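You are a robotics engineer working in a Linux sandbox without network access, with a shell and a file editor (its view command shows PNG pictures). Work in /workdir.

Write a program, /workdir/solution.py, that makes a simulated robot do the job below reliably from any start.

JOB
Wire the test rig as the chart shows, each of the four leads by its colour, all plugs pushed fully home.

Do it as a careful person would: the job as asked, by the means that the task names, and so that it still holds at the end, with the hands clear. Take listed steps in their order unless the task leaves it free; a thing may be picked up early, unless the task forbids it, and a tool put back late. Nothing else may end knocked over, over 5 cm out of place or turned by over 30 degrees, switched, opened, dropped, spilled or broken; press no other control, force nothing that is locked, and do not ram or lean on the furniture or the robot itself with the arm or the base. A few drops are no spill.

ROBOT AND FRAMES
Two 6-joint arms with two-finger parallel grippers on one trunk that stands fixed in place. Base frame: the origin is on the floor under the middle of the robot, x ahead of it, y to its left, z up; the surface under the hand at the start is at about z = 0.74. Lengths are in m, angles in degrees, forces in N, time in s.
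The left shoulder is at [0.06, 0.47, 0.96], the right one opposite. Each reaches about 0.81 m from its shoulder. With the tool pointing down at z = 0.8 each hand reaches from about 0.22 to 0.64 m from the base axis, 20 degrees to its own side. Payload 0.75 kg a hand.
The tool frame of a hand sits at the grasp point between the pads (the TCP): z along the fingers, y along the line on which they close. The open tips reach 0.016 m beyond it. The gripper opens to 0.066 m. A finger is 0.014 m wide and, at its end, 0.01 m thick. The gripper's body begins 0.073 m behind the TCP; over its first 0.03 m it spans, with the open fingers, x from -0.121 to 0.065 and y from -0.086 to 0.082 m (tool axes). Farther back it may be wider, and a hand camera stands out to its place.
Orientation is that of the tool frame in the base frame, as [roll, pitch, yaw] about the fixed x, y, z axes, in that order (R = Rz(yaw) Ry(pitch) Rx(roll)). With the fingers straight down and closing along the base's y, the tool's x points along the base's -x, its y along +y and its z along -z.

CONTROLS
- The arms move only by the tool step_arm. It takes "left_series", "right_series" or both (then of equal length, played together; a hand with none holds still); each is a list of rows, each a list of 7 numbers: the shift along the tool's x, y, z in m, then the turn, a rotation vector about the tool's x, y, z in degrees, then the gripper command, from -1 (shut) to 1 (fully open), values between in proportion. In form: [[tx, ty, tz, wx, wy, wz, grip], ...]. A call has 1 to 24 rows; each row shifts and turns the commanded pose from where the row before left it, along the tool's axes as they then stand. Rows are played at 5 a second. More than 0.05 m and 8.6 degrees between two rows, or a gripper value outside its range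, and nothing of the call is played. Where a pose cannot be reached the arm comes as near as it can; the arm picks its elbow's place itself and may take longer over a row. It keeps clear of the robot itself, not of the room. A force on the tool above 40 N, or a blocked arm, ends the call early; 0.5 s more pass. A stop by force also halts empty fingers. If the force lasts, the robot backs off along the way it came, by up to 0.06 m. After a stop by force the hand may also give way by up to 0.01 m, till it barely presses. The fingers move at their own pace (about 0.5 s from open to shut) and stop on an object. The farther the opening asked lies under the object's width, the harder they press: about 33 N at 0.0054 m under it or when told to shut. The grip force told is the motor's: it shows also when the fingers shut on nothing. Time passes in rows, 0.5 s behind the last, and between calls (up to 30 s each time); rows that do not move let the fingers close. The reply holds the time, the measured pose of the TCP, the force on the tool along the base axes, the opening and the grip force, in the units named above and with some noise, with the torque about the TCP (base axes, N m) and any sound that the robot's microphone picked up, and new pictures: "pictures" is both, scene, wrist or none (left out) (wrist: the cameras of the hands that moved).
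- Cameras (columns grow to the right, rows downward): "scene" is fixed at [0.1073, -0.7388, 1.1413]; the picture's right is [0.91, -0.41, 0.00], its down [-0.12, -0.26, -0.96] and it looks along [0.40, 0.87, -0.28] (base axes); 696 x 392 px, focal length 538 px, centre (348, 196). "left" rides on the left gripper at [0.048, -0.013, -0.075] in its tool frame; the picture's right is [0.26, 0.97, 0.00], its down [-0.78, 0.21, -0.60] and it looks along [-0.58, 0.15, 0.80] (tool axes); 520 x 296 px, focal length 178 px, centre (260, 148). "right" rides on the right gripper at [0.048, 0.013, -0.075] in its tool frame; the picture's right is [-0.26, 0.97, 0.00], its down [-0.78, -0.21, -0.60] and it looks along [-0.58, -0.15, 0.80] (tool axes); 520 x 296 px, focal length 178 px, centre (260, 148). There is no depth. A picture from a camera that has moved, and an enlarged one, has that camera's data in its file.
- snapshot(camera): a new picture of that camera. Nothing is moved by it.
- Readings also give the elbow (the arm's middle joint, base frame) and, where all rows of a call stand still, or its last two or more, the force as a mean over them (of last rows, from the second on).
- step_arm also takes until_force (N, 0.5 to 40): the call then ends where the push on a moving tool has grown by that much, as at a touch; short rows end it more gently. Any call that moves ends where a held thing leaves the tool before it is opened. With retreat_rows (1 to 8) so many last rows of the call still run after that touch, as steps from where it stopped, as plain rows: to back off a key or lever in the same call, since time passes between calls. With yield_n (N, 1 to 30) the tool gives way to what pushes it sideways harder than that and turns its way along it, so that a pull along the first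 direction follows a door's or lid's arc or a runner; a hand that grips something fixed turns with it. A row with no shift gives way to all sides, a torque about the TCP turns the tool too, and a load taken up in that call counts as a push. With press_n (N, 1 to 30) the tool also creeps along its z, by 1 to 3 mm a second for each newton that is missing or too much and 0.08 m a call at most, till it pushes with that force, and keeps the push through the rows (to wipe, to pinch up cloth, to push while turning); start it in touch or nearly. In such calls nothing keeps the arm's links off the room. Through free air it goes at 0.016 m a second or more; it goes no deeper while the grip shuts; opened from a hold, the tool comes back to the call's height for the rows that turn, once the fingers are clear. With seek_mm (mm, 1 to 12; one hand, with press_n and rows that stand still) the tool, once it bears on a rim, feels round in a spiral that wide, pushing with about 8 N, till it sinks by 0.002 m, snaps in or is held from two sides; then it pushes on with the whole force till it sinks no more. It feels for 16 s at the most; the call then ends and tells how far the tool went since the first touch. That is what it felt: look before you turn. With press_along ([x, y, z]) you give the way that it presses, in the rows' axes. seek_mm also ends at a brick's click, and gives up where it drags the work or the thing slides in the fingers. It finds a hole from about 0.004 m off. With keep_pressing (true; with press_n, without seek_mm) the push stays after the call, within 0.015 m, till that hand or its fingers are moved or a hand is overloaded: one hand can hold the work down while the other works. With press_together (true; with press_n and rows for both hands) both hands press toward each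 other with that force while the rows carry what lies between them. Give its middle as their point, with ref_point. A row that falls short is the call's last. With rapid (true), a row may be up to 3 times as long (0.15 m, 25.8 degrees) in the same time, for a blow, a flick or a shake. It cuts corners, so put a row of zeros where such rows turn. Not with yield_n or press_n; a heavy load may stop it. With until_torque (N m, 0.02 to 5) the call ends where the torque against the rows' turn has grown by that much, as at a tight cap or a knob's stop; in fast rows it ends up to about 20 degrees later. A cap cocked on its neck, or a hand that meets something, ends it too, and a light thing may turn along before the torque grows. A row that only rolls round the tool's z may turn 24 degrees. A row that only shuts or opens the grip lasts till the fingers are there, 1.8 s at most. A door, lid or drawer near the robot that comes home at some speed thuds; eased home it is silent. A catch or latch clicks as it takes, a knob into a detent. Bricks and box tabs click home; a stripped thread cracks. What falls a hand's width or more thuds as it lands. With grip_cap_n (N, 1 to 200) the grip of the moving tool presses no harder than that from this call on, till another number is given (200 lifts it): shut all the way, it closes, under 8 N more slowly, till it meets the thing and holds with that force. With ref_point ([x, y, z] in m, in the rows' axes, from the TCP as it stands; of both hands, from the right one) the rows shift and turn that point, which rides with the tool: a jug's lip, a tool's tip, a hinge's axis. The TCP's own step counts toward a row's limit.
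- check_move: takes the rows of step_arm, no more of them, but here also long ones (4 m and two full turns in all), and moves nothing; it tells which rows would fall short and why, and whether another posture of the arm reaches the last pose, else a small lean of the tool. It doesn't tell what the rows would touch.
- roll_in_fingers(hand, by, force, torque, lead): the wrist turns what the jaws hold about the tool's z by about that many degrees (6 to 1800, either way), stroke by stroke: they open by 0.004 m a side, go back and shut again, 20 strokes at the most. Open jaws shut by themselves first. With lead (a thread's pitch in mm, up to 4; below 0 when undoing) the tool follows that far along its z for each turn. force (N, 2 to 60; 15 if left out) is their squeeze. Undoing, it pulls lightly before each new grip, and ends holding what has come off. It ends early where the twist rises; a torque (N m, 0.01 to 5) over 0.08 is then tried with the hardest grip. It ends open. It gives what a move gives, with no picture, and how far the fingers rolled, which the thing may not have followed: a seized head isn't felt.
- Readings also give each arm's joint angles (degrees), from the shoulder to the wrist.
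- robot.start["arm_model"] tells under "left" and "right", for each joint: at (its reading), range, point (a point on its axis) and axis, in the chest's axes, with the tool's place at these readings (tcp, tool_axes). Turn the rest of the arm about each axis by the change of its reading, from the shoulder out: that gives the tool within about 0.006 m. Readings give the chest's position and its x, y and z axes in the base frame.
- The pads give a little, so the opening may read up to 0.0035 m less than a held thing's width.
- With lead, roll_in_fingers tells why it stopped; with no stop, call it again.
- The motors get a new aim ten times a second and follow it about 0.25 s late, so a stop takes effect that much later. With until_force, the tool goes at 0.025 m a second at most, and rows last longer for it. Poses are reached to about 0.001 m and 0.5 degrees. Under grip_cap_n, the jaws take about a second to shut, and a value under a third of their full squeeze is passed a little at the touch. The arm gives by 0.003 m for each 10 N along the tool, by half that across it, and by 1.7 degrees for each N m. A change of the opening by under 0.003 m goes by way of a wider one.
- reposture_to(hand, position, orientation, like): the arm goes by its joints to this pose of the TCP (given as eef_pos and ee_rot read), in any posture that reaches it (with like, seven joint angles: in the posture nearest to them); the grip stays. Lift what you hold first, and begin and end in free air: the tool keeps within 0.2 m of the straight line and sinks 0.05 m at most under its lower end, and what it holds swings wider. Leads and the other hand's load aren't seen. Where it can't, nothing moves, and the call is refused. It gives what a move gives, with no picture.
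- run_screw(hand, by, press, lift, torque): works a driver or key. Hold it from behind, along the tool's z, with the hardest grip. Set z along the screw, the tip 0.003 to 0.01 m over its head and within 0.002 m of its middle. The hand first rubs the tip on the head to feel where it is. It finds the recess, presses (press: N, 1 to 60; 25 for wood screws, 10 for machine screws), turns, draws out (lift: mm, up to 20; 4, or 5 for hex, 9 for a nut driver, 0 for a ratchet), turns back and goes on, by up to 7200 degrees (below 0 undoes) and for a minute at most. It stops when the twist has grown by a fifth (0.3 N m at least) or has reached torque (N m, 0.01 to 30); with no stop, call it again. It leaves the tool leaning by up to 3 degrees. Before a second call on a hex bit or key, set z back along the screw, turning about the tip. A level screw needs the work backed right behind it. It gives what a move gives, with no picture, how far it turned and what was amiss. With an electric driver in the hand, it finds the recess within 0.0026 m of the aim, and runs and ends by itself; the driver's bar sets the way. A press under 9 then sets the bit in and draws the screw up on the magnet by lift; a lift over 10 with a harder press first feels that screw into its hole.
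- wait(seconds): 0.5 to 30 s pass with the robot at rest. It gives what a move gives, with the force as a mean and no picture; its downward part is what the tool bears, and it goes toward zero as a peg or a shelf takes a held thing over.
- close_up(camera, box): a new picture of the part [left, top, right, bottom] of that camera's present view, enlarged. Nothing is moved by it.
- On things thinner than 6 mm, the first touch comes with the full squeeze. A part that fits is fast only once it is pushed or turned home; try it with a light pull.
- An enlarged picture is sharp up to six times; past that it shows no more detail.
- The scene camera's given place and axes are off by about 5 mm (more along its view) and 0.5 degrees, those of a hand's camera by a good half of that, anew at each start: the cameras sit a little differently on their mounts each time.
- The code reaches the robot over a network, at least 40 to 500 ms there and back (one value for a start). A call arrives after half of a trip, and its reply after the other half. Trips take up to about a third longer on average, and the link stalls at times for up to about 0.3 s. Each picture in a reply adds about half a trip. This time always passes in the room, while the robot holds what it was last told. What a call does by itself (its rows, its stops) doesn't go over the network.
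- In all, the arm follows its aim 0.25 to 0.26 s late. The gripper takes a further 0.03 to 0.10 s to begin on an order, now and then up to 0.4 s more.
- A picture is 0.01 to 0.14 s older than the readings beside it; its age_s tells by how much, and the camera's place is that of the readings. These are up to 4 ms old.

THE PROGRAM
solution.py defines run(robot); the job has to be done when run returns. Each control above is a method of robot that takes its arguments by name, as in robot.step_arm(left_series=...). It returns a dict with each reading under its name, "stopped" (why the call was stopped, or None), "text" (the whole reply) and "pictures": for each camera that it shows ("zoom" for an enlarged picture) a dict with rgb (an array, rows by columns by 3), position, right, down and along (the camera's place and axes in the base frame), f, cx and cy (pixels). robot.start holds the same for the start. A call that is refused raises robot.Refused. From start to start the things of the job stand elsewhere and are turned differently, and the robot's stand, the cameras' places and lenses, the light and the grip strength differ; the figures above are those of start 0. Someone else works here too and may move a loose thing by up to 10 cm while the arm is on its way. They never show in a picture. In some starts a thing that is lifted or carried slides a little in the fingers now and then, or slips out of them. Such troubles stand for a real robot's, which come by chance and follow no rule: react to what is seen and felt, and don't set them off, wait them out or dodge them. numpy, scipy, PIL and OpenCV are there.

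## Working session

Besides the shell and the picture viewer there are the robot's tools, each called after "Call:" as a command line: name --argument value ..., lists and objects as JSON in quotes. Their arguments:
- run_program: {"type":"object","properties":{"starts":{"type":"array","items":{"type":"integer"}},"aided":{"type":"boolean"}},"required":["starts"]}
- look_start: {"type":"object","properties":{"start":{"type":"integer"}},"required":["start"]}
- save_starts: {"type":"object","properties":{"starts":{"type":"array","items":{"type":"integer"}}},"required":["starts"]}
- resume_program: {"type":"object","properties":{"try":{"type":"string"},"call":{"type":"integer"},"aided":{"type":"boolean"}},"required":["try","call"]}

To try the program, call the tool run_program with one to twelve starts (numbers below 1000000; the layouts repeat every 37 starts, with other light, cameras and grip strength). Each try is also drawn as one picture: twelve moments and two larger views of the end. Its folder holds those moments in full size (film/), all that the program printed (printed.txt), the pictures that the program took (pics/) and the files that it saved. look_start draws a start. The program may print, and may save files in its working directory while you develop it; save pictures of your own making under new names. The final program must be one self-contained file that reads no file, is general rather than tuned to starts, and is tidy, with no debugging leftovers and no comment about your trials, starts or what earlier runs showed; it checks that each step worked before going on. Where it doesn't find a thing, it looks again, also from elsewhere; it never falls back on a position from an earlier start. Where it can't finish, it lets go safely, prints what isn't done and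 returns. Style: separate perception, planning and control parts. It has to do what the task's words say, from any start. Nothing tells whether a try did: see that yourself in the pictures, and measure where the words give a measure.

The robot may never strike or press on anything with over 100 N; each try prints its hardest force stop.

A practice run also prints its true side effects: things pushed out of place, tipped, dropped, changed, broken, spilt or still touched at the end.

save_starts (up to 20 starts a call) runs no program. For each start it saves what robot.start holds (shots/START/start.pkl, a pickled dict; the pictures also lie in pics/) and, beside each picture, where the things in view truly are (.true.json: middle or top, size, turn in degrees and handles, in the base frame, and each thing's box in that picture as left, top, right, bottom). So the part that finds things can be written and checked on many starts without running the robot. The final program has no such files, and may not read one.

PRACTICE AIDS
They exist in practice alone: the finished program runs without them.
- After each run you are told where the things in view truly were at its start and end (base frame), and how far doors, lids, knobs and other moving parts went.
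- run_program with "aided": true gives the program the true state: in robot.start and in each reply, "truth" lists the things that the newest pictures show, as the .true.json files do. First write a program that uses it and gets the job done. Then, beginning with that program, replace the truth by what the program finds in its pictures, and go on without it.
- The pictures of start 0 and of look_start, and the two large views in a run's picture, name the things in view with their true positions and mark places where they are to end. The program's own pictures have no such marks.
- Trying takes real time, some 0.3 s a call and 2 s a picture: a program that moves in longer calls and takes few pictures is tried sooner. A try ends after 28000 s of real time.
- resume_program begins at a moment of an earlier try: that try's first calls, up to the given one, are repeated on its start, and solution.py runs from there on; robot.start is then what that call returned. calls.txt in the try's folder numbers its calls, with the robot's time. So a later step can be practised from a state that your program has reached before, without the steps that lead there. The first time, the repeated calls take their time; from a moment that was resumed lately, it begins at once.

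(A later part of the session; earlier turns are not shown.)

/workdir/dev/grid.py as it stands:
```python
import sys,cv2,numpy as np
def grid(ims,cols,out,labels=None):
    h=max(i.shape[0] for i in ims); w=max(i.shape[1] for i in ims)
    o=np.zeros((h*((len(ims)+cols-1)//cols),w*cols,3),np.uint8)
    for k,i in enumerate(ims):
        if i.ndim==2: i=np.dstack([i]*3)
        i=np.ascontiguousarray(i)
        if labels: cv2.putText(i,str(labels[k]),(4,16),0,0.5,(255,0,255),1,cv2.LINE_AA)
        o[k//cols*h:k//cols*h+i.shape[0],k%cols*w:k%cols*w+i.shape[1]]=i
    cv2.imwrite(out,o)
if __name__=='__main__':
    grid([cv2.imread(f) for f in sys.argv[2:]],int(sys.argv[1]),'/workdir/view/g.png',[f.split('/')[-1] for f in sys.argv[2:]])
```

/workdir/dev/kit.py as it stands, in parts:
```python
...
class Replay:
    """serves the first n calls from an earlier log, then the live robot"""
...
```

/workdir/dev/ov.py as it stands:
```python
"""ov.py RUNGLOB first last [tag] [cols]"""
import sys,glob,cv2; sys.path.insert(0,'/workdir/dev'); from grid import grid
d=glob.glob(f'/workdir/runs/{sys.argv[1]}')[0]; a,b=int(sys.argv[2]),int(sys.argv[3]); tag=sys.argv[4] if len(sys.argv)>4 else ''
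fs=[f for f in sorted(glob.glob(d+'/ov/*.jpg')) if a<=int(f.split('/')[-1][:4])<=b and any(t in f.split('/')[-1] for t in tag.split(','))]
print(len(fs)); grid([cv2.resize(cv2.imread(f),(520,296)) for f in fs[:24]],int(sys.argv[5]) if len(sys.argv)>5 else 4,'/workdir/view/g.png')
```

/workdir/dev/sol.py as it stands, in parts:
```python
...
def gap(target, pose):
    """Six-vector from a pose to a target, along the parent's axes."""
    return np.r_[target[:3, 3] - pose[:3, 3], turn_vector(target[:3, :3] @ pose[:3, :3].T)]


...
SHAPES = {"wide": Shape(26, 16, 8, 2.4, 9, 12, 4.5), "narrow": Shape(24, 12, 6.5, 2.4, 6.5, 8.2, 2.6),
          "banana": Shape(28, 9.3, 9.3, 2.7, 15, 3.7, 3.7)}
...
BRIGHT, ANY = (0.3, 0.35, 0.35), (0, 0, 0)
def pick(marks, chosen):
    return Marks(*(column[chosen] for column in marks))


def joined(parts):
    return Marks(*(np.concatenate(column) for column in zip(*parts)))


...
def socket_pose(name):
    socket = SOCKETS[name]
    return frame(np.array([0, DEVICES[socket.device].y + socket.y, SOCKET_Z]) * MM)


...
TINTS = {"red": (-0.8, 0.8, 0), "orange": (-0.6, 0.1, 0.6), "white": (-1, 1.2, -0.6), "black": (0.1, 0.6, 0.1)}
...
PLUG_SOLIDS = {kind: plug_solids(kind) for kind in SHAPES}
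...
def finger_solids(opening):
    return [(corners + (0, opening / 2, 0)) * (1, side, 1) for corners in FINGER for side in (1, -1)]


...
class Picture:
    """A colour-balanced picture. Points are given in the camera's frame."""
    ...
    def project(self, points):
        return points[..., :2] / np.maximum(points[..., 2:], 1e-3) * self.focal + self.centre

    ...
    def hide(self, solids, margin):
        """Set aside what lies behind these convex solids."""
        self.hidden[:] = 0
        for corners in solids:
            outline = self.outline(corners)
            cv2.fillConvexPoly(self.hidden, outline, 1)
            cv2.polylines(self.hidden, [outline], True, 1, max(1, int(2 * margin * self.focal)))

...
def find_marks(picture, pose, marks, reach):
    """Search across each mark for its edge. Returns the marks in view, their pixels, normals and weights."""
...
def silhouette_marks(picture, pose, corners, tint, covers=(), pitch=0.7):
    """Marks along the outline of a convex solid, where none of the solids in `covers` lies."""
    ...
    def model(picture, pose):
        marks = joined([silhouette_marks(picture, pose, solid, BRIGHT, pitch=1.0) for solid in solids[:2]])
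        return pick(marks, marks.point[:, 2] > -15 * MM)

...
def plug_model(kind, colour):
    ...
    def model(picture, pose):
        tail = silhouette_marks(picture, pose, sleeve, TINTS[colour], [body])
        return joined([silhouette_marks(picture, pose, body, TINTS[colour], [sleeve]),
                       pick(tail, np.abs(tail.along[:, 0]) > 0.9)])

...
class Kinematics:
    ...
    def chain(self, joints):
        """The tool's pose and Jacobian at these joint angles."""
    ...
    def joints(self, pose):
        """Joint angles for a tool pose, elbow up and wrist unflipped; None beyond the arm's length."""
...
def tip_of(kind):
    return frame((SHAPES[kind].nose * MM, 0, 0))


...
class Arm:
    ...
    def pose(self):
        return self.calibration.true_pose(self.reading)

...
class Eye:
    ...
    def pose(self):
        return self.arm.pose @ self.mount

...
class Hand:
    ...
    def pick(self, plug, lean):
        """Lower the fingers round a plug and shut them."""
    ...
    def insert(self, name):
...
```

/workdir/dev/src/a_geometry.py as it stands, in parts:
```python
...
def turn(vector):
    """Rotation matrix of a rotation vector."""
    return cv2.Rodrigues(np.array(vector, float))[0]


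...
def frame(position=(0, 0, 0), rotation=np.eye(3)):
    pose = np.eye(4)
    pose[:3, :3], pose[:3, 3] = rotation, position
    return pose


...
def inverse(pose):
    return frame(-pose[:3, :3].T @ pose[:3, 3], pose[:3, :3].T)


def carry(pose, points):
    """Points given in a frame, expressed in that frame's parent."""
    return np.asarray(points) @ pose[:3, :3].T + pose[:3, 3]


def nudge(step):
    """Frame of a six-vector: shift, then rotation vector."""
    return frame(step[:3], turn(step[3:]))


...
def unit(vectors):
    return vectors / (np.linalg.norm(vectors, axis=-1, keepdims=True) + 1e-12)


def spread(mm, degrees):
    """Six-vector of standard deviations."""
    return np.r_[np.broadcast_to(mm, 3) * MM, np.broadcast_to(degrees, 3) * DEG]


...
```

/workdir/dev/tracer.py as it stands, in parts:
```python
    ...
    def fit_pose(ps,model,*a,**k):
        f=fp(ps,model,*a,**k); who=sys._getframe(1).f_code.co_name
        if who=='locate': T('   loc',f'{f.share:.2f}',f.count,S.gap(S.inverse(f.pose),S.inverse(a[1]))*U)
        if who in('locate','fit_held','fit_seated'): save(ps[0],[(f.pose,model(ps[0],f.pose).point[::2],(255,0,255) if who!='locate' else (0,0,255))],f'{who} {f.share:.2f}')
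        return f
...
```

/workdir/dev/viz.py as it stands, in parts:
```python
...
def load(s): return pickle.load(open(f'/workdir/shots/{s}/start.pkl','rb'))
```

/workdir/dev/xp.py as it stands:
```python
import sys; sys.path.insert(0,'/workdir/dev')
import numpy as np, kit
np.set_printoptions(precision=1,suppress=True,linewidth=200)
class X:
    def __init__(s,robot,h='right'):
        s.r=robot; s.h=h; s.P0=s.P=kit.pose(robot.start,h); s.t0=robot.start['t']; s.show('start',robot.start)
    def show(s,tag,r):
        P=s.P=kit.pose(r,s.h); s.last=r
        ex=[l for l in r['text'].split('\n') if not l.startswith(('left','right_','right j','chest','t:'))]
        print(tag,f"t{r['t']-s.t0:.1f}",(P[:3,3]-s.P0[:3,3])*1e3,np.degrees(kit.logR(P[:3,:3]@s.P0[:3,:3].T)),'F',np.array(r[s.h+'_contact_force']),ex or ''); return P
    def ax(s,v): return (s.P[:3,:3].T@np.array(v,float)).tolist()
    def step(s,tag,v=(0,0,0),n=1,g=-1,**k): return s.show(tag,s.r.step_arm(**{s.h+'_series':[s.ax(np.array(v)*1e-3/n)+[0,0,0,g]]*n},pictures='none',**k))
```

Call:
resume_program --try "014_start0" --call 124

```text
start 0: the program ran to its end; ended at 190 s after 10 calls; force stops 0; side effects: rig orange lead a is still touched; picture: runs/016_start0/film.png
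truly, at the start (base frame, m): red test lead middle [0.322, 0.224, 0.743]; red banana plug middle [0.403, 0.304, 0.745], turned -62.0 degrees; red banana plug middle [0.433, 0.247, 0.745], turned -62.0 degrees; black test lead middle [0.28, 0.035, 0.743]; black banana plug middle [0.355, 0.121, 0.745], turned -58.0 degrees; black banana plug middle [0.391, 0.067, 0.745], turned -57.0 degrees; white test lead middle [0.229, 0.05, 0.775]; white wide plug middle [0.325, 0.071, 0.744], turned -98.0 degrees; white narrow plug middle [0.323, 0.0, 0.744], turned -101.0 degrees; orange test lead middle [0.269, -0.094, 0.742]; orange wide plug middle [0.381, -0.074, 0.744], turned -91.0 degrees; orange narrow plug middle [0.369, -0.13, 0.743], turned -90.0 degrees; black contact bar middle [0.385, 0.44, 0.751], turned -90.0 degrees; yellow torch module middle [0.45, 0.44, 0.751], turned -90.0 degrees; small mid-frame middle [0.371, -0.436, 0.754], turned -90.0 degrees; green charger board middle [0.385, 0.51, 0.755], turned -90.0 degrees
truly, at the end (base frame, m): red test lead middle [0.322, 0.224, 0.743]; red banana plug middle [0.403, 0.304, 0.745], turned -62.0 degrees; red banana plug middle [0.433, 0.247, 0.745], turned -62.0 degrees; black test lead middle [0.28, 0.035, 0.743]; black banana plug middle [0.355, 0.121, 0.745], turned -59.0 degrees; black banana plug middle [0.391, 0.067, 0.745], turned -57.0 degrees; white test lead middle [0.231, 0.051, 0.773]; white wide plug middle [0.329, 0.071, 0.744], turned -99.0 degrees; white narrow plug middle [0.327, 0.0, 0.744], turned -102.0 degrees; orange test lead middle [0.309, -0.124, 0.75]; orange wide plug middle [0.434, -0.109, 0.775], turned -89.0 degrees; orange narrow plug middle [0.373, -0.215, 0.743],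 turned -120.0 degrees; black contact bar middle [0.385, 0.44, 0.751], turned -90.0 degrees; green charger board middle [0.385, 0.51, 0.755], turned -90.0 degrees; yellow torch module middle [0.45, 0.44, 0.751], turned -90.0 degrees; blue charge display middle [0.45, 0.5, 0.75], turned -90.0 degrees
start t0.0 [0. 0. 0.] [0. 0. 0.] F [-4.2 -3.9  1.5] 
shift t1.0 [ 1.1  1.1 -3.7] [-0.   0.1  0. ] F [-3.7 -4.5  1.3] 
seek t18.8 [ 3.7  4.3 -4.3] [-0.9  2.7 -0. ] F [-19.9 -11.3  -0.7] ['the right tool went since the first touch: [0.0009, -0.0019, 0.0007]']
rest t19.8 [ 3.7  4.4 -4.2] [-0.9  2.7  0.1] F [-19.6 -10.3   0.1] 
press t22.6 [ 3.8  4.4 -4.3] [-1.1  2.8  0. ] F [-21.8  -9.1  -0.6] 
back t24.2 [  1.4  -4.4 -10.6] [-1.6  1.4  0.1] F [ 4.   5.6 -2. ] 
rest t25.2 [  1.3  -4.6 -10.5] [-1.6  1.4  0.1] F [ 5.2  5.1 -2. ] 
shift t26.2 [ -0.2  -3.4 -12.2] [-1.5  1.4  0.2] F [ 3.4  5.3 -3.7] 
seek t44.0 [ 4.  -3.8 -6.7] [-0.7  2.3  1.2] F [-10.6   3.1  -1.1] ['the right tool went since the first touch: [0.0003, -0.0008, 0.0009]']
rest t45.0 [ 4.1 -3.7 -6.7] [-0.7  2.3  1.2] F [-11.9   2.7  -1.6]
```

```bash
cd /workdir; cat > /tmp/a.py <<'E'
import sys,pickle; sys.path.insert(0,'/workdir/dev')
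import numpy as np, sol as S, kit
np.set_printoptions(precision=2,suppress=True,linewidth=200)
L=pickle.load(open('/tmp/L14.pkl','rb'))
U=np.r_[1e3,1e3,1e3,57.3,57.3,57.3]
for h,rng in (('right',list(range(128,140))+list(range(57,64))),('left',range(516,526))):
  K=S.Kinematics(L[0][2],h)
  for i in rng:
    r=L[i][2]
    q=np.array(r[h+'_joint angles'])[S.MOVING_JOINTS]*S.DEG; P,J=K.chain(q); E=kit.pose(r,h)
    print(i,np.array(r[h+'_eef_pos'])*1e3,P[:3,3]*1e3,S.gap(E,P)*U,np.array(r['chest position'])*1e3)
  d=[]
  for n,k,r in L:
    if h+'_series' in k:
        q=np.array(r[h+'_joint angles'])[S.MOVING_JOINTS]*S.DEG; d.append(S.gap(kit.pose(r,h),K.chain(q)[0])*U)
  d=np.array(d); print(h,d.mean(0),d.std(0),np.diff(d,axis=0).std(0)/1.414)
o=[np.array(L[i][2]['left_eef_pos'])*1e3 for i in range(950,1400) if 'left_eef_pos' in L[i][2]]
print('rest',np.std(o,0)); o=[np.array(L[i][2]['left_ee_rot']) for i in range(950,1400) if 'left_eef_pos' in L[i][2]]; print(np.std(o,0))
o=[np.array(L[i][2]['left_joint angles']) for i in range(950,1400) if 'left_eef_pos' in L[i][2]]; print(np.std(o,0))
E
python /tmp/a.py
```

```text
128 [ 438.  -111.   792.5] [ 437.28 -111.1   793.16] [ 0.72  0.1  -0.66 -0.03 -0.02 -0.06] [ -0.4   0.2 959. ]
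129 [ 438.5 -111.   792.5] [ 438.21 -111.26  792.67] [ 0.29  0.26 -0.17  0.04 -0.02 -0.05] [ -0.5   0.2 959. ]
130 [ 440.  -111.3  793.1] [ 438.88 -111.35  793.26] [ 1.12  0.05 -0.16 -0.05  0.13  0.02] [ -0.5   0.2 959. ]
131 [ 441.1 -111.9  793. ] [ 439.61 -111.12  792.9 ] [ 1.49 -0.78  0.1  -0.1   0.06 -0.04] [ -0.5   0.2 959. ]
132 [ 439.6 -111.5  793.3] [ 440.16 -110.46  792.87] [-0.56 -1.04  0.43 -0.06 -0.12 -0.01] [ -0.6   0.2 959. ]
133 [ 440.1 -111.4  793.3] [ 440.86 -110.88  792.8 ] [-0.76 -0.52  0.5   0.03 -0.02  0.  ] [ -0.6   0.1 959. ]
134 [ 442.1 -111.   792.8] [ 441.56 -111.3   792.73] [ 0.54  0.3   0.07  0.03 -0.03 -0.01] [ -0.7   0.1 959. ]
135 [ 445.9 -110.6  792.3] [ 444.57 -110.51  793.29] [ 1.33 -0.09 -0.99 -0.02  0.05 -0.08] [ -0.6   0.2 959. ]
136 [ 445.8 -111.8  792.5] [ 445.55 -110.45  792.73] [ 0.25 -1.35 -0.23 -0.1  -0.05 -0.02] [ -0.7   0.1 959. ]
137 [ 445.9 -111.8  792.6] [ 445.84 -111.04  792.55] [ 0.06 -0.76  0.05 -0.03  0.02  0.05] [ -0.7   0.1 959. ]
138 [ 446.1 -111.6  792.6] [ 445.97 -110.25  792.8 ] [ 0.13 -1.35 -0.2  -0.03 -0.14  0.02] [ -0.9   0.  959. ]
139 [ 446.1 -111.5  792.6] [ 445.79 -110.55  792.76] [ 0.31 -0.95 -0.16  0.05 -0.1  -0.05] [ -0.9   0.  959. ]
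57 [ 446.  -221.4  788.5] [ 446.21 -221.51  788.23] [-0.21  0.11  0.27 -0.07 -0.04  0.01] [  0.   -0.6 960.9]
58 [ 445.9 -221.3  788.6] [ 446.07 -221.19  788.36] [-0.17 -0.11  0.24 -0.08 -0.08 -0.11] [  0.   -0.7 960.9]
59 [ 445.9 -221.2  788.5] [ 445.99 -221.17  787.85] [-0.09 -0.03  0.65  0.07 -0.   -0.06] [ -0.1  -0.7 960.9]
60 [ 445.9 -221.1  788.5] [ 446.09 -221.82  787.44] [-0.19  0.72  1.06  0.12 -0.2  -0.07] [ -0.2  -0.7 960.9]
61 [ 446.  -220.9  788.4] [ 446.02 -221.59  787.37] [-0.02  0.69  1.03 -0.09 -0.1   0.04] [ -0.4  -0.7 960.9]
62 [ 446.8 -222.8  788. ] [ 446.86 -221.05  788.41] [-0.06 -1.75 -0.41  0.04  0.09  0.05] [ -0.5  -0.7 960.9]
63 [ 446.8 -222.8  787.9] [ 446.48 -221.19  787.55] [ 0.32 -1.61  0.35 -0.04 -0.03  0.18] [ -0.6  -0.7 960.9]
right [ 0.09  0.08 -0.22  0.   -0.   -0.  ] [0.67 0.69 0.7  0.07 0.07 0.07] [0.57 0.58 0.62 0.07 0.07 0.07]
516 [424.4 187.5 790.6] [424.85 188.3  791.  ] [-0.45 -0.8  -0.4  -0.07  0.   -0.05] [  0.6  -0.3 960.4]
517 [427.4 187.9 790.4] [428.71 187.95 792.06] [-1.31 -0.05 -1.66  0.    0.04  0.01] [  0.6  -0.3 960.4]
518 [429.  188.4 791.5] [429.04 188.32 791.69] [-0.04  0.08 -0.19 -0.06  0.01  0.05] [  0.6  -0.3 960.4]
519 [428.7 187.3 791. ] [429.7  187.26 791.96] [-1.    0.04 -0.96  0.13  0.06  0.12] [  0.5  -0.2 960.4]
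520 [430.7 188.4 792.6] [430.85 187.98 791.76] [-0.15  0.42  0.84 -0.02  0.02 -0.22] [  0.5  -0.2 960.4]
521 [431.1 188.3 792.6] [431.44 187.51 791.77] [-0.34  0.79  0.83 -0.08  0.03 -0.16] [  0.4  -0.2 960.4]
522 [433.9 188.1 792.4] [433.22 187.67 791.41] [0.68 0.43 0.99 0.   0.03 0.22] [  0.5  -0.3 960.4]
523 [435.3 189.  791.6] [435.01 187.59 791.26] [ 0.29  1.41  0.34 -0.06 -0.08  0.2 ] [  0.4  -0.2 960.4]
524 [435.5 188.8 791.6] [435.73 187.78 791.31] [-0.23  1.02  0.29 -0.    0.03 -0.07] [  0.3  -0.2 960.4]
525 [435.6 188.7 791.6] [436.02 187.59 791.67] [-0.42  1.11 -0.07 -0.02  0.03 -0.09] [  0.2  -0.2 960.4]
left [-0.01  0.12 -0.2  -0.   -0.01  0.01] [0.65 0.6  0.67 0.07 0.07 0.09] [0.62 0.52 0.61 0.07 0.07 0.08]
rest [0.47 0.29 0.17]
[0.04 0.04 0.  ]
[0.   0.03 0.   0.   0.   0.   0.04]
```

```bash
cd /workdir; cat > solution.py <<'E'
import sys; sys.path.insert(0,'/workdir/dev')
from xp import *
import pickle
def run(robot):
    L=pickle.load(open('/tmp/L14.pkl','rb'))
    b=np.array(L[172][1]['box'],float); c=(b[:2]+b[2:])/2; print(b)
    out=[]
    for z in (3,4,5,6):
        h=np.array([520,296])/z/2
        out.append(robot.close_up(camera='right',box=np.round(np.r_[c-h,c+h]).astype(int).tolist())['pictures']['zoom'])
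    pickle.dump(out,open('/tmp/z.pkl','wb'))
    x=X(robot)
    x.step('press',n=10,press_n=15,press_along=x.ax((1,0,0)),yield_n=3)
    x.step('ease',n=3,press_n=1,press_along=x.ax((1,0,0)),yield_n=1)
    x.step('rest')
    x.step('back',(-10,0,6),n=3)
    x.step('back',(-10,0,6),n=3)
E
```

```text
(no output)
```

Call:
resume_program --try "014_start0" --call 171

```text
start 0: the program ran to its end; ended at 210 s after 9 calls; force stops 0; side effects: rig white lead b is still touched; picture: runs/017_start0/film.png
truly, at the start (base frame, m): red test lead middle [0.322, 0.224, 0.743]; red banana plug middle [0.403, 0.304, 0.745], turned -62.0 degrees; red banana plug middle [0.433, 0.247, 0.745], turned -62.0 degrees; black test lead middle [0.28, 0.035, 0.743]; black banana plug middle [0.355, 0.121, 0.745], turned -58.0 degrees; black banana plug middle [0.391, 0.067, 0.745], turned -57.0 degrees; white test lead middle [0.229, 0.05, 0.775]; white wide plug middle [0.325, 0.071, 0.744], turned -98.0 degrees; white narrow plug middle [0.323, 0.0, 0.744], turned -101.0 degrees; orange test lead middle [0.269, -0.094, 0.742]; orange wide plug middle [0.381, -0.074, 0.744], turned -91.0 degrees; orange narrow plug middle [0.369, -0.13, 0.743], turned -90.0 degrees; black contact bar middle [0.385, 0.44, 0.751], turned -90.0 degrees; yellow torch module middle [0.45, 0.44, 0.751], turned -90.0 degrees; small mid-frame middle [0.371, -0.436, 0.754], turned -90.0 degrees; green charger board middle [0.385, 0.51, 0.755], turned -90.0 degrees
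truly, at the end (base frame, m): red test lead middle [0.322, 0.224, 0.743]; red banana plug middle [0.403, 0.304, 0.745], turned -62.0 degrees; red banana plug middle [0.433, 0.247, 0.745], turned -62.0 degrees; black test lead middle [0.28, 0.035, 0.743]; black banana plug middle [0.355, 0.121, 0.745], turned -59.0 degrees; black banana plug middle [0.391, 0.067, 0.745], turned -57.0 degrees; white test lead middle [0.296, -0.045, 0.754]; white wide plug middle [0.348, 0.067, 0.744], turned -48.0 degrees; white narrow plug middle [0.421, -0.068, 0.777], turned -89.0 degrees; orange test lead middle [0.315, -0.12, 0.752]; orange wide plug middle [0.442, -0.105, 0.78], turned -90.0 degrees; orange narrow plug middle [0.374, -0.216, 0.743], turned -121.0 degrees; black contact bar middle [0.385, 0.44, 0.751], turned -90.0 degrees; green charger board middle [0.385, 0.51, 0.755], turned -90.0 degrees; yellow torch module middle [0.45, 0.44, 0.751], turned -90.0 degrees; blue charge display middle [0.45, 0.5, 0.75], turned -90.0 degrees
[172.  70. 346. 169.]
start t0.0 [0. 0. 0.] [0. 0. 0.] F [-3.2 -4.9  2.1] 
press t4.7 [ 3.1  6.7 -4.8] [-0.2  1.3  0.7] F [-17.5  -6.3   3. ] 
ease t6.1 [ 3.2  3.9 -7.7] [-0.6  0.7  0.7] F [-2.   4.8  0.9] 
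rest t7.1 [ 3.1  3.2 -8.7] [-0.7  0.7  0.8] F [-0.7  4.3 -0.9] 
back t8.5 [ -1.1  -6.1 -14.8] [-1.5  1.3  0.1] F [ 5.   5.7 -3.9] 
back t9.9 [-10.1  -5.3  -9.6] [-1.2  1.3  0.3] F [ 4.   6.3 -3. ]
```

```bash
cd /workdir; cat > /tmp/a.py <<'E'
import sys,pickle; sys.path.insert(0,'/workdir/dev')
import numpy as np, sol as S, kit, cv2
from grid import grid
np.set_printoptions(precision=2,suppress=True,linewidth=200)
U=np.r_[1e3,1e3,1e3,57.3,57.3,57.3]
st=pickle.load(open('/workdir/runs/014_start0/log.pkl','rb'))[2]
for p in st['pictures'].values(): p['rgb']=cv2.imdecode(np.frombuffer(p.pop('png'),np.uint8),1)
class R: start=st
arm=S.Arm(R,'right',np.eye(4)); eye=S.Eye(arm); print(eye.mount)
Z=pickle.load(open('/tmp/z.pkl','rb')); ims=[]
truth=S.frame((-.0085,0,.0185),S.turn((0,0,np.pi))@S.turn((0,-26*S.DEG,0))@S.turn((np.pi,0,0)))
for z in Z:
    p=S.Picture(z); p.hide([S.carry(S.inverse(eye.mount),s) for s in S.finger_solids(.0112)[int(eye.mount[1,3]<0)::2]],.002)
    middle=S.frame((-.012,0,0)); guess=S.inverse(eye.mount)@truth; model=S.plug_model('narrow','white')
    for doubt in (S.spread((4,.5,2.5),(1,8,1)),S.spread((8,2,8),(3,8,3))):
        f=S.fit_pose([p],model,guess@middle,guess,doubt,(.025,.015,.01,.005,.003))
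        print(round(p.focal),f.share,S.gap(eye.mount@f.pose@middle,truth@middle)*U)
    a=cv2.resize(p.rgb[:,130:390].astype(np.uint8),None,fx=3,fy=3,interpolation=cv2.INTER_CUBIC)
    m,t,n,w=S.find_marks(p,f.pose,model(p,f.pose),3)
    for u in p.project(S.carry(f.pose,m.point)): cv2.circle(a,tuple(np.round((u-(130,0))*3-.5).astype(int).tolist()),1,(255,0,255),-1)
    for u,k in zip(t,w):
        if k>.2: cv2.circle(a,tuple(np.round((u-(130,0))*3-.5).astype(int).tolist()),1,(0,0,255),-1)
    ims.append(np.ascontiguousarray(a[::-1,::-1,::-1]))
grid([ims[0],ims[2]],2,'/workdir/view/g.png')
E
python /tmp/a.py
```

```text
[[-0.26 -0.78 -0.58  0.05]
 [ 0.97 -0.21 -0.15  0.01]
 [-0.   -0.6   0.8  -0.08]
 [ 0.    0.    0.    1.  ]]
533 0.9078947368421053 [ 0.98 -0.14 -0.93  0.41  2.45  0.59]
533 1.0 [ 2.3   0.42 -3.72  0.79  4.63  0.74]
713 0.9210526315789473 [ 0.95 -0.14 -0.86  0.44  2.52  0.66]
713 1.0 [ 2.23  0.39 -3.56  0.6   4.69  0.87]
892 0.9210526315789473 [ 1.08 -0.09 -1.11  0.51  2.7   0.68]
892 1.0 [ 2.18  0.37 -3.46  0.69  4.61  0.85]
1077 0.918918918918919 [ 1.   -0.09 -0.96  0.46  2.73  0.68]
1077 1.0 [ 2.13  0.39 -3.34  0.7   4.58  0.81]
```

View /workdir/view/g.png

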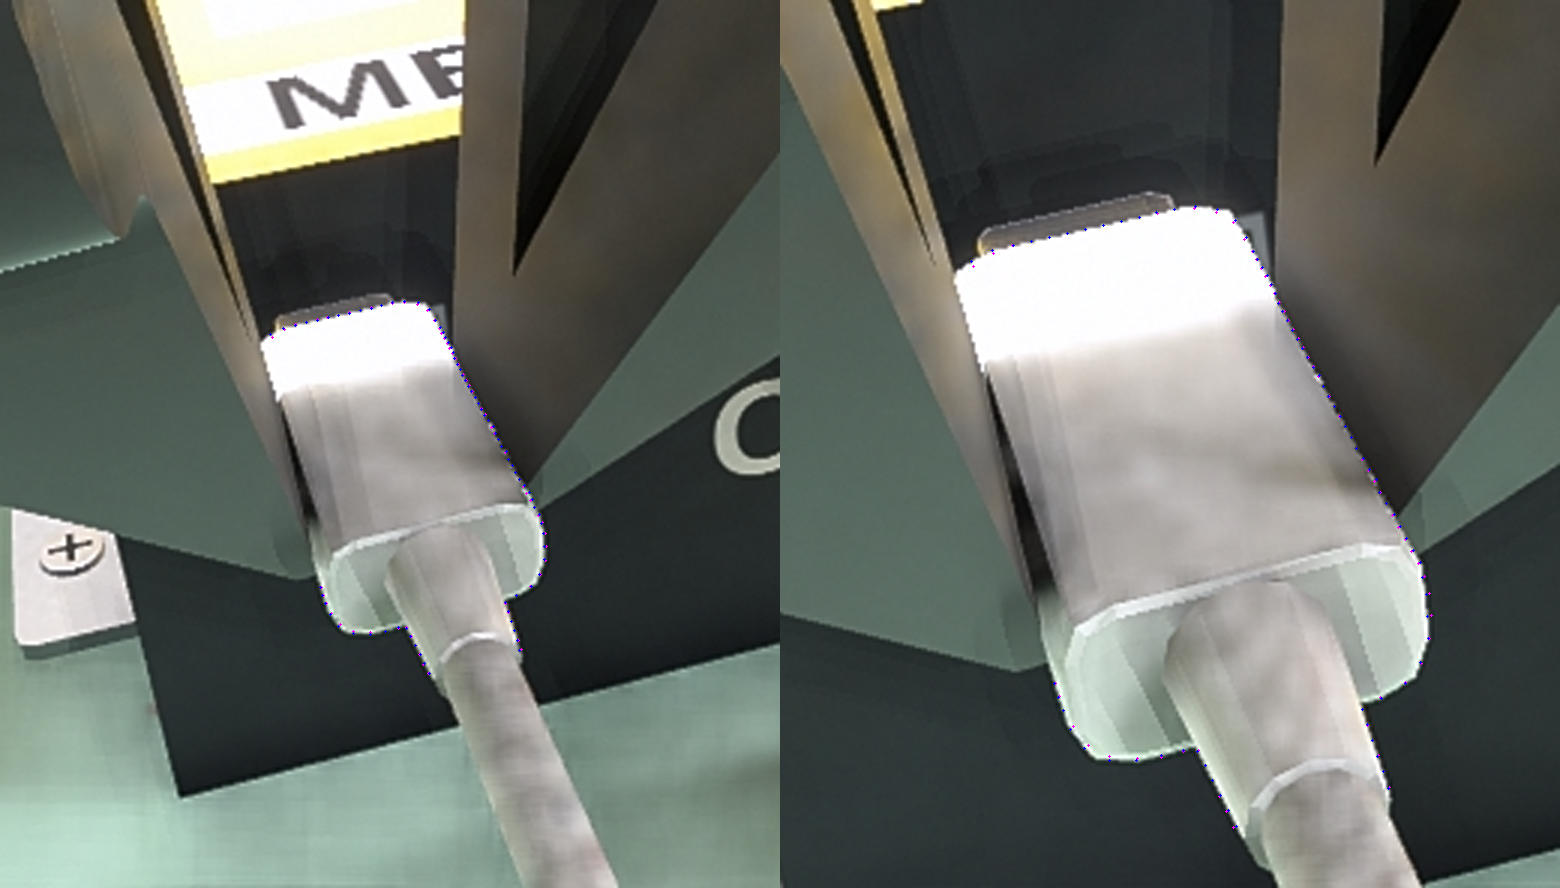

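```bash
cd /workdir; ls shots | head -50 | tr '\n' ' '; ls shots/0 shots/0/pics; python - <<'E'
import json,glob,collections
C=collections.defaultdict(collections.Counter)
for f in glob.glob('/workdir/shots/*/pics/*.true.json'):
    d=json.load(open(f)); 
    for t in (d if isinstance(d,list) else d.get('things',d)):
        if 'plug' in t['name']: C[t['name']][tuple(t['size'])]+=1
for k,v in C.items(): print(k,v.most_common(5))
E
```

```text
0 1 10 11 12 13 14 15 16 17 18 19 2 20 21 22 23 24 25 26 27 28 29 3 30 31 32 33 34 35 36 4 5 6 7 8 9 shots/0:
pics
start.pkl

shots/0/pics:
000_left.json
000_left.png
000_left.true.json
000_right.json
000_right.png
000_right.true.json
000_scene.json
000_scene.png
000_scene.true.json
red banana plug [((0.01, 0.01, 0.051), 222)]
black banana plug [((0.01, 0.01, 0.051), 222)]
white wide plug [((0.016, 0.008, 0.043), 111)]
white narrow plug [((0.012, 0.007, 0.038), 111)]
orange wide plug [((0.016, 0.008, 0.043), 111)]
orange narrow plug [((0.012, 0.007, 0.038), 111)]
```

```bash
cd /workdir; mkdir -p /tmp/w && cd /tmp/w && cat > /tmp/a.py <<'E'
import sys,pickle,time; sys.path.insert(0,'/workdir/dev')
import numpy as np, sol as S, kit
R=kit.Replay(None,'014',910); out=[]
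fh=S.Eye.fit_held; cl=S.Eye.close; last=[None]
def close(s,*a): last[0]=cl(s,*a); return last[0]
def fit_held(s,plug,search):
    f=fh(s,plug,search); p=last[0]
    out.append(dict(n=R.i,pic=p,cam=s.pose,mount=s.mount,tool=s.arm.pose,plug=plug,fit=f,opening=s.arm.opening)); return f
S.Eye.close=close; S.Eye.fit_held=fit_held
t=time.time()
try: S.run(R)
except SystemExit: pass
pickle.dump(out,open('/tmp/held14.pkl','wb')); print(len(out),time.time()-t)
E
python /tmp/a.py
```

```text
orange lead to PHONE PORT: the plug does not go home
orange lead: plugged into METER OUT
white lead to METER IN: the plug does not go home
white lead to DC SUPPLY USB: the plug does not go home
black lead: plugged into DC SUPPLY -
black lead: plugged into BOOT JIG -
red lead to DC SUPPLY +: the plug is not where it was seen
orange lead: plugged into PHONE PORT
white lead to METER IN: the plug does not go home
white lead: plugged into DC SUPPLY USB
red lead: plugged into DC SUPPLY +
red lead: plugged into BOOT JIG +
53 43.9310245513916
```

```bash
cd /workdir; cat > /tmp/a.py <<'E'
import sys,pickle,time; sys.path.insert(0,'/workdir/dev')
import numpy as np, sol as S, kit
from scipy.optimize import least_squares
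np.set_printoptions(precision=2,suppress=True,linewidth=200)
U=np.r_[1e3,1e3,1e3,57.3,57.3,57.3]
D=pickle.load(open('/tmp/held14.pkl','rb'))
seated={55:'PHONE PORT',74:'PHONE PORT',580:'PHONE PORT',253:'METER IN',275:'METER IN',669:'METER IN',692:'METER IN',140:'METER OUT',393:'DC SUPPLY USB',407:'DC SUPPLY USB',795:'DC SUPPLY USB',475:'DC SUPPLY -',526:'BOOT JIG -',848:'DC SUPPLY +',901:'BOOT JIG +'}
for n,name in seated.items():
    d=[d for d in D if d['n']==n][0]; pl=d['plug']; p=d['pic']; g=S.inverse(d['mount'])@d['fit'].pose
    mid=S.frame((-S.SHAPES[pl.kind].length/2e3,0,0))
    f=S.fit_pose([p],S.plug_model(pl.kind,pl.colour),g@mid,g,S.spread((8,3,8),(3,8,3)),(.01,.005,.003,.003))
    e=S.gap(d['cam']@f.pose,S.socket_pose(name))*U
    los=S.unit((d['cam']@f.pose)[:3,3]-d['cam'][:3,3]); 
    print(n,pl.colour,pl.kind,f'{f.share:.2f}',e,'los',los,'along %.2f'%(e[:3]@los),'perp',e[:3]-los*(e[:3]@los),'y',(d['mount']@f.pose@mid)[1,3]*1e3)
E
python /tmp/a.py
```

```text
55 orange narrow 1.00 [ -0.82   0.22  -0.2   -0.17 -10.79  -0.64] los [ 0.84 -0.11 -0.53] along -0.61 perp [-0.31  0.16 -0.53] y 0.1416899675422198
74 orange narrow 0.99 [ -0.86   0.2   -0.38  -0.73 -11.68  -1.58] los [ 0.82 -0.13 -0.56] along -0.52 perp [-0.44  0.13 -0.67] y 0.11589340442077031
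580 orange narrow 1.00 [-1.32  0.07  0.7  -0.74 -1.45 -0.49] los [ 0.83 -0.1  -0.55] along -1.49 perp [-0.09 -0.08 -0.12] y 0.21880172638227627
253 white narrow 0.97 [-2.35  0.57  1.56 -0.79 -1.44 -1.11] los [ 0.8  -0.11 -0.59] along -2.86 perp [-0.06  0.25 -0.12] y 0.4021866267098363
275 white narrow 0.97 [-2.46  0.75  1.8  -2.64  1.5  -2.36] los [ 0.76 -0.15 -0.63] along -3.12 perp [-0.08  0.29 -0.17] y 0.3720582353062958
669 white narrow 1.00 [-2.62  0.71  1.58 -0.56 -1.57 -0.14] los [ 0.81 -0.1  -0.58] along -3.11 perp [-0.11  0.4  -0.22] y 0.4813843198415845
692 white narrow 0.95 [-2.65  0.77  1.91 -2.35  1.41 -1.71] los [ 0.77 -0.14 -0.62] along -3.34 perp [-0.07  0.31 -0.15] y 0.3994747616695139
140 orange wide 1.00 [ 0.81  0.34 -0.43 -1.59  1.   -0.48] los [ 0.73 -0.12 -0.68] along 0.84 perp [0.2  0.44 0.13] y -0.15887972923654356
393 white wide 0.96 [-2.04  0.59  0.81 -0.32 -0.06  0.39] los [ 0.84 -0.1  -0.54] along -2.20 perp [-0.2   0.37 -0.38] y 0.16569725300889276
407 white wide 0.94 [-2.07  0.69  1.06 -1.65  1.38 -0.43] los [ 0.82 -0.13 -0.56] along -2.37 perp [-0.12  0.39 -0.26] y 0.1805261693741961
795 white wide 0.94 [-0.95  0.63  0.57 -1.18 -1.69 -0.68] los [ 0.75 -0.1  -0.65] along -1.15 perp [-0.09  0.51 -0.18] y 0.07867993531170327
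475 black banana 0.65 [ 2.34  0.48 -1.44  0.11 -3.65  0.52] los [ 0.81  0.13 -0.57] along 2.78 perp [0.08 0.12 0.14] y 0.6322848676830747
526 black banana 0.58 [ 1.62  0.7   2.55  0.67 -9.46  0.85] los [ 0.86  0.11 -0.5 ] along 0.19 perp [1.46 0.68 2.65] y 0.5902174509353003
848 red banana 0.96 [-1.23 -0.24  0.44 -0.54  0.59  0.5 ] los [ 0.82  0.11 -0.56] along -1.28 perp [-0.17 -0.1  -0.27] y -0.07259544610437317
901 red banana 0.80 [-1.64 -0.28  0.68 -0.08  0.33  0.89] los [ 0.8   0.11 -0.59] along -1.75 perp [-0.25 -0.09 -0.35] y -0.13704464510948858
```

```bash
cd /workdir; python dev/ov.py '014*' 440 530 fit_held 3; python - <<'E'
import cv2,numpy as np
a=cv2.imread('/workdir/view/g.png'); cv2.imwrite('/workdir/view/g.png',(255*(a/255)**.6).astype(np.uint8))
E
```

```text
6
```

View /workdir/view/g.png

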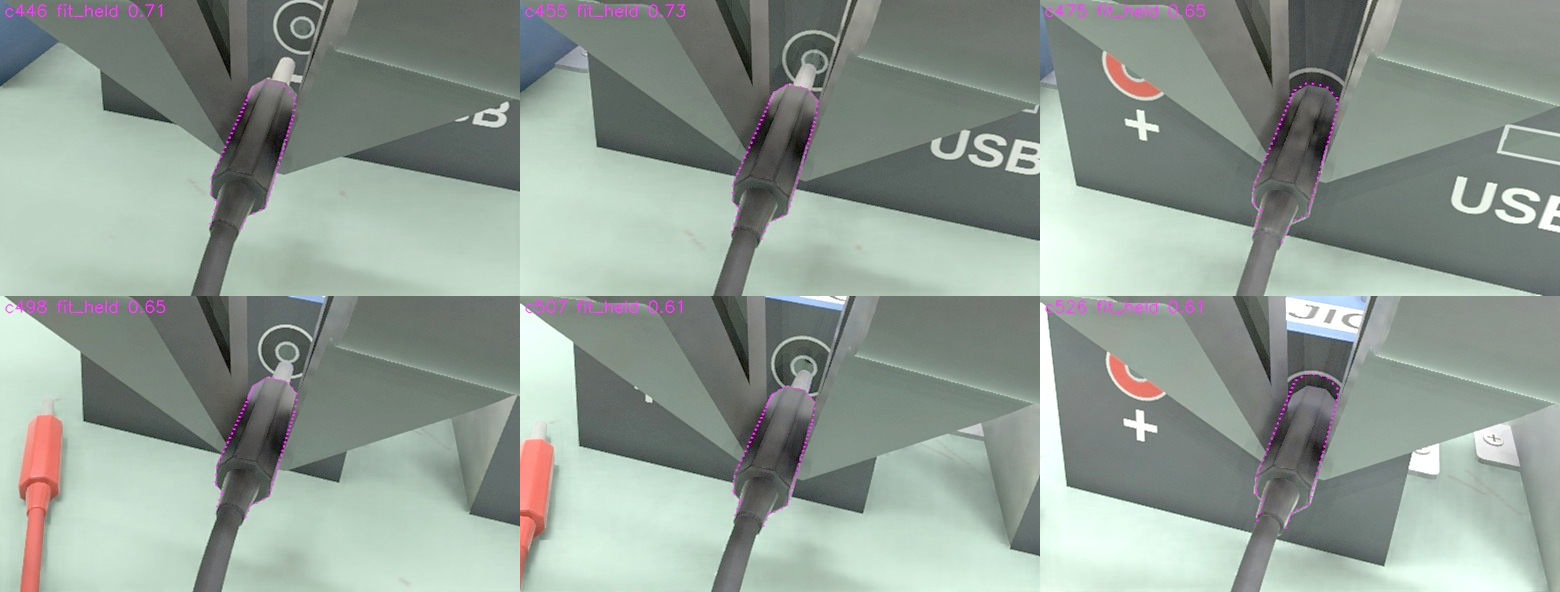

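```bash
cd /workdir; cat > dev/slack.py <<'E'
import sys,pickle,glob; sys.path.insert(0,'/workdir/dev')
import numpy as np, sol as S, kit
np.set_printoptions(precision=2,suppress=True,linewidth=200)
def load(d,N=10**9):
    L=[]
    with open(d+'/log.pkl','rb') as f:
        while len(L)<N:
            try: n,k,r=pickle.load(f)
            except EOFError: break
            r['pictures']={}; L.append((n,k,r))
    return L
def data(L,h):
    K=S.Kinematics(L[0][2],h); q=np.array(L[0][2][h+'_joint angles'])[S.MOVING_JOINTS]*S.DEG
    aim=K.chain(q)[0]; D=[]
    for i,(n,k,r) in enumerate(L):
        if h+'_series' not in k: continue
        if 'press_n' in k or r['stopped']: break
        path=[aim]
        for row in k[h+'_series']: aim=aim@S.nudge(np.r_[row[:3],np.array(row[3:6])*S.DEG]); path.append(aim)
        q0=q; q=np.array(r[h+'_joint angles'])[S.MOVING_JOINTS]*S.DEG
        qs=[K.joints(p) for p in path]
        if any(x is None for x in qs): continue
        qs=np.array(qs); mono=np.abs(np.diff(qs,axis=0).sum(0))>0.9*np.abs(np.diff(qs,axis=0)).sum(0)
        P=K.chain(q)[0]; reach=np.linalg.norm((P[:3,3]-K.points[1])[:2])
        D.append(np.r_[(q-q0)/S.DEG*mono,(qs[-1]-q)/S.DEG,reach,np.linalg.norm(r[h+'_contact_force']),len(path)-1])
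    return np.array(D)
if __name__=='__main__':
  for d in sorted(sum([glob.glob(f'/workdir/runs/{g}*') for g in sys.argv[1:]],[])):
    try: L=load(d,985)
    except Exception as e: continue
    for h in S.HANDS:
        D=data(L,h)
        if len(D)<3: continue
        D=D[D[:,13]<11]
        f=lambda j,s: (lambda v: f'{np.median(v):5.2f}({len(v)})' if len(v) else '   -  ')(D[D[:,j]*s>0.35,6+j])
        print(d[-11:],h[0],' | '.join(f(j,1)+' '+f(j,-1) for j in range(6)))
E
python dev/slack.py 012 013 014; python - <<'E'
import sys; sys.path.insert(0,'/workdir/dev')
from slack import *
L=load('/workdir/runs/014_start0',985)
for h in S.HANDS:
  D=data(L,h); D=D[D[:,13]<11]
  for j in (1,2):
   for s in (1,-1):
    m=D[:,j]*s>0.35
    print(h,j,s,[(round(a,2),round(float(np.median(D[m&(np.abs(D[:,12]-a)<.025),6+j])),2)) for a in np.arange(.3,.7,.05).tolist() if (m&(np.abs(D[:,12]-a)<.025)).any()])
E
```

```text
/012_start0 r  0.19(1) -0.08(4) |  0.88(10) -1.66(2) |  0.64(3) -0.35(9) | -0.25(7) -0.24(9) |  0.14(3) -0.14(7) |  0.25(8) -0.25(11)
013_start19 l  0.21(2) -0.25(2) |  0.74(2) -0.73(2) |  0.43(2) -0.78(1) | -0.03(1) -0.22(3) |  0.24(2) -0.96(1) |  0.23(2) -0.24(2)
/013_start2 l  0.30(2) -0.02(2) |  0.74(1) -1.05(3) |  0.83(2) -0.82(1) | -0.48(1) -0.17(2) |  0.60(2) -0.52(1) |  0.15(3)  0.02(1)
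/013_start2 r -0.10(2) -0.51(2) |  0.35(1) -1.10(3) |  0.35(3) -0.30(1) |    -   -0.13(3) |  0.60(1) -0.32(2) |  0.09(2) -0.07(1)
013_start24 l  0.39(3)  0.05(1) |  0.73(1) -0.70(2) |  0.31(2) -0.82(1) | -0.37(1) -0.33(3) |  0.65(2) -0.62(1) |  0.35(3)  0.16(1)
013_start24 r  0.19(2)  0.07(2) |  1.33(1) -1.15(3) |  0.43(3) -1.41(1) |    -   -0.10(3) |  0.55(1) -0.24(2) |  0.20(2)  0.24(2)
013_start29 l -0.03(2) -0.39(2) |  0.57(1) -0.71(2) |  0.36(2) -0.05(1) | -0.11(1) -0.16(3) |  0.12(2) -0.46(1) |  0.09(3) -0.46(1)
013_start29 r  0.28(1) -0.08(2) |  1.09(1) -1.40(2) |  0.70(2) -1.18(1) |    -   -0.34(2) |    -   -0.40(2) |  0.18(2)  0.23(1)
013_start30 l  0.03(2) -0.50(1) |  0.84(1) -1.17(1) |  0.62(2) -0.63(1) | -0.10(1) -0.17(3) |  0.46(3) -1.30(1) | -0.02(3) -0.30(1)
013_start30 r    -    0.31(2) |    -   -0.84(2) |  0.29(2)    -   |    -   -0.12(1) |    -    0.09(2) |    -    0.94(1)
013_start36 l  0.10(3) -0.23(1) |  0.93(1) -0.67(2) |  0.22(2) -0.54(1) | -0.18(1) -0.34(3) |  0.03(2) -1.13(1) |  0.11(3) -0.10(1)
013_start36 r  0.35(2) -0.00(2) |  0.76(1) -1.21(3) |  0.74(3) -0.48(1) |    -   -0.36(3) | -0.01(1)  0.01(2) |  0.55(2)  0.15(1)
/013_start8 l  0.27(3)  0.03(1) |  1.24(1) -0.59(3) |  0.45(2) -1.08(1) | -0.16(2) -0.32(2) |  0.61(2) -0.61(1) |  0.22(3)  0.35(1)
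/013_start8 r  0.31(2) -0.28(2) |  1.26(1) -1.00(3) |  0.38(3)    -   |    -   -0.21(3) |  0.26(1) -0.31(1) |  0.30(2) -0.26(2)
/013_start9 l  0.17(3) -0.50(1) |  1.41(1) -0.99(2) |  0.37(2) -0.86(1) | -0.25(1) -0.18(2) |  0.54(2) -0.26(1) |  0.34(3) -0.45(1)
/013_start9 r  0.13(2) -0.33(2) |  1.46(1) -1.28(3) |  0.85(3) -1.02(1) |    -   -0.17(3) | -0.03(1) -1.00(1) |  0.48(2) -0.20(2)
/014_start0 l  0.26(15) -0.07(22) |  0.62(48) -1.27(11) |  0.50(12) -0.32(36) |  0.21(36) -0.22(28) |  0.15(19) -0.22(24) |  0.12(31) -0.16(46)
/014_start0 r  0.16(32) -0.12(51) |  0.81(125) -1.66(34) |  0.41(52) -0.28(120) |  0.05(92) -0.12(96) | -0.00(72) -0.34(103) |  0.14(95) -0.10(129)
left 1 1 [(0.35, 0.63), (0.4, 0.58), (0.45, 0.66), (0.5, 0.61), (0.55, 0.66)]
left 1 -1 [(0.3, -0.95), (0.35, -0.94), (0.4, -1.59), (0.45, -1.46), (0.5, -1.99), (0.55, -1.96)]
left 2 1 [(0.3, -0.04), (0.35, 1.01), (0.4, 0.59), (0.45, 0.49)]
left 2 -1 [(0.3, -0.8), (0.4, -0.31), (0.45, -0.33), (0.5, -0.19), (0.55, -0.37)]
right 1 1 [(0.4, 1.07), (0.45, 0.79), (0.5, 0.86), (0.55, 0.78), (0.6, 0.69)]
right 1 -1 [(0.3, -0.71), (0.35, -0.95), (0.4, -1.17), (0.45, -1.72), (0.5, -1.7), (0.55, -1.64), (0.6, -2.14)]
right 2 1 [(0.3, -0.02), (0.35, 0.25), (0.4, 0.07), (0.45, 0.35), (0.5, 0.26), (0.55, 0.49), (0.6, 0.65)]
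right 2 -1 [(0.4, -0.76), (0.45, -0.18), (0.5, -0.32), (0.55, -0.32), (0.6, -0.17)]
```

```bash
cd /workdir; cat > /tmp/a.py <<'E'
import sys,pickle,time; sys.path.insert(0,'/workdir/dev')
import numpy as np, sol as S, kit, cv2
from sol import *
from grid import grid as G
np.set_printoptions(precision=2,suppress=True,linewidth=200)
U=np.r_[1e3,1e3,1e3,57.3,57.3,57.3]
D=pickle.load(open('/tmp/held14.pkl','rb'))
def held_model(kind,colour):
    body, nose, sleeve = PLUG_SOLIDS[kind]; tint=ANY if colour=='black' else TINTS[colour]
    def model(picture, pose):
        tail = silhouette_marks(picture, pose, sleeve, tint, [body])
        return joined([silhouette_marks(picture, pose, body, tint, [sleeve]),pick(tail, np.abs(tail.along[:, 0]) > 0.9),silhouette_marks(picture,pose,nose,(0,-.5,-.5),[body],.4)])
    return model
ims=[]
for n in (446,455,498,507,818,828,874,883):
    d=[d for d in D if d['n']==n][0]; pl=d['plug']; p=d['pic']; g=S.inverse(d['mount'])@pl.pose
    mid=S.frame((-S.SHAPES[pl.kind].length/2e3,0,0)); M=held_model(pl.kind,pl.colour)
    f=fit_pose([p], M, g @ mid, g, spread((4, 0.5, 2.5), (1, 8, 1)),(0.025, 0.015, 0.01, 0.005))
    t=tip_of(pl.kind); e=gap(d['cam']@f.pose@t,d['tool']@d['fit'].pose@t)*U; los=S.unit((d['cam']@f.pose@t)[:3,3]-d['cam'][:3,3])
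    print(n,pl.colour,f"{d['fit'].share:.2f} {f.share:.2f}",e,'along %.2f'%(e[:3]@los),'perp',e[:3]-los*(e[:3]@los))
    a=cv2.resize((255*(p.rgb[30:260,190:330].clip(0,255)/255)**.7).astype(np.uint8),None,fx=2.8,fy=2.8,interpolation=cv2.INTER_CUBIC)
    m,t,n,w=S.find_marks(p,f.pose,M(p,f.pose),3)
    for u in p.project(S.carry(f.pose,m.point)): cv2.circle(a,tuple(np.round((u-(190,30))*2.8-.5).astype(int).tolist()),1,(255,0,255),-1)
    ims.append(np.ascontiguousarray(a[::-1,::-1,::-1]))
G(ims,4,'/workdir/view/g.png')
E
python /tmp/a.py
```

```text
446 black 0.71 0.91 [-0.08 -0.4   1.78 -0.01 -2.52 -0.56] along -0.97 perp [ 0.77 -0.3   1.32]
455 black 0.73 0.97 [-0.15 -0.23  0.36  0.02 -0.29 -0.27] along -0.33 perp [ 0.13 -0.2   0.2 ]
498 black 0.65 0.84 [-0.17  0.08  0.47  0.02 -0.43  0.13] along -0.37 perp [0.15 0.11 0.29]
507 black 0.61 0.87 [-0.42 -0.19  0.38 -0.05  0.02 -0.15] along -0.56 perp [ 0.08 -0.14  0.12]
818 red 0.98 0.99 [-0.18 -0.18  0.07 -0.03  0.17 -0.19] along -0.21 perp [ 0.   -0.16 -0.03]
828 red 1.00 0.99 [ 0.01 -0.21  0.01 -0.01 -0.01 -0.29] along -0.01 perp [ 0.02 -0.21  0.  ]
874 red 0.78 0.73 [-0.   -0.09  0.02 -0.03 -0.02 -0.13] along -0.02 perp [ 0.01 -0.09  0.01]
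883 red 0.90 0.92 [ 0.05 -0.16  0.02 -0.03 -0.12 -0.24] along 0.02 perp [ 0.03 -0.16  0.03]
```

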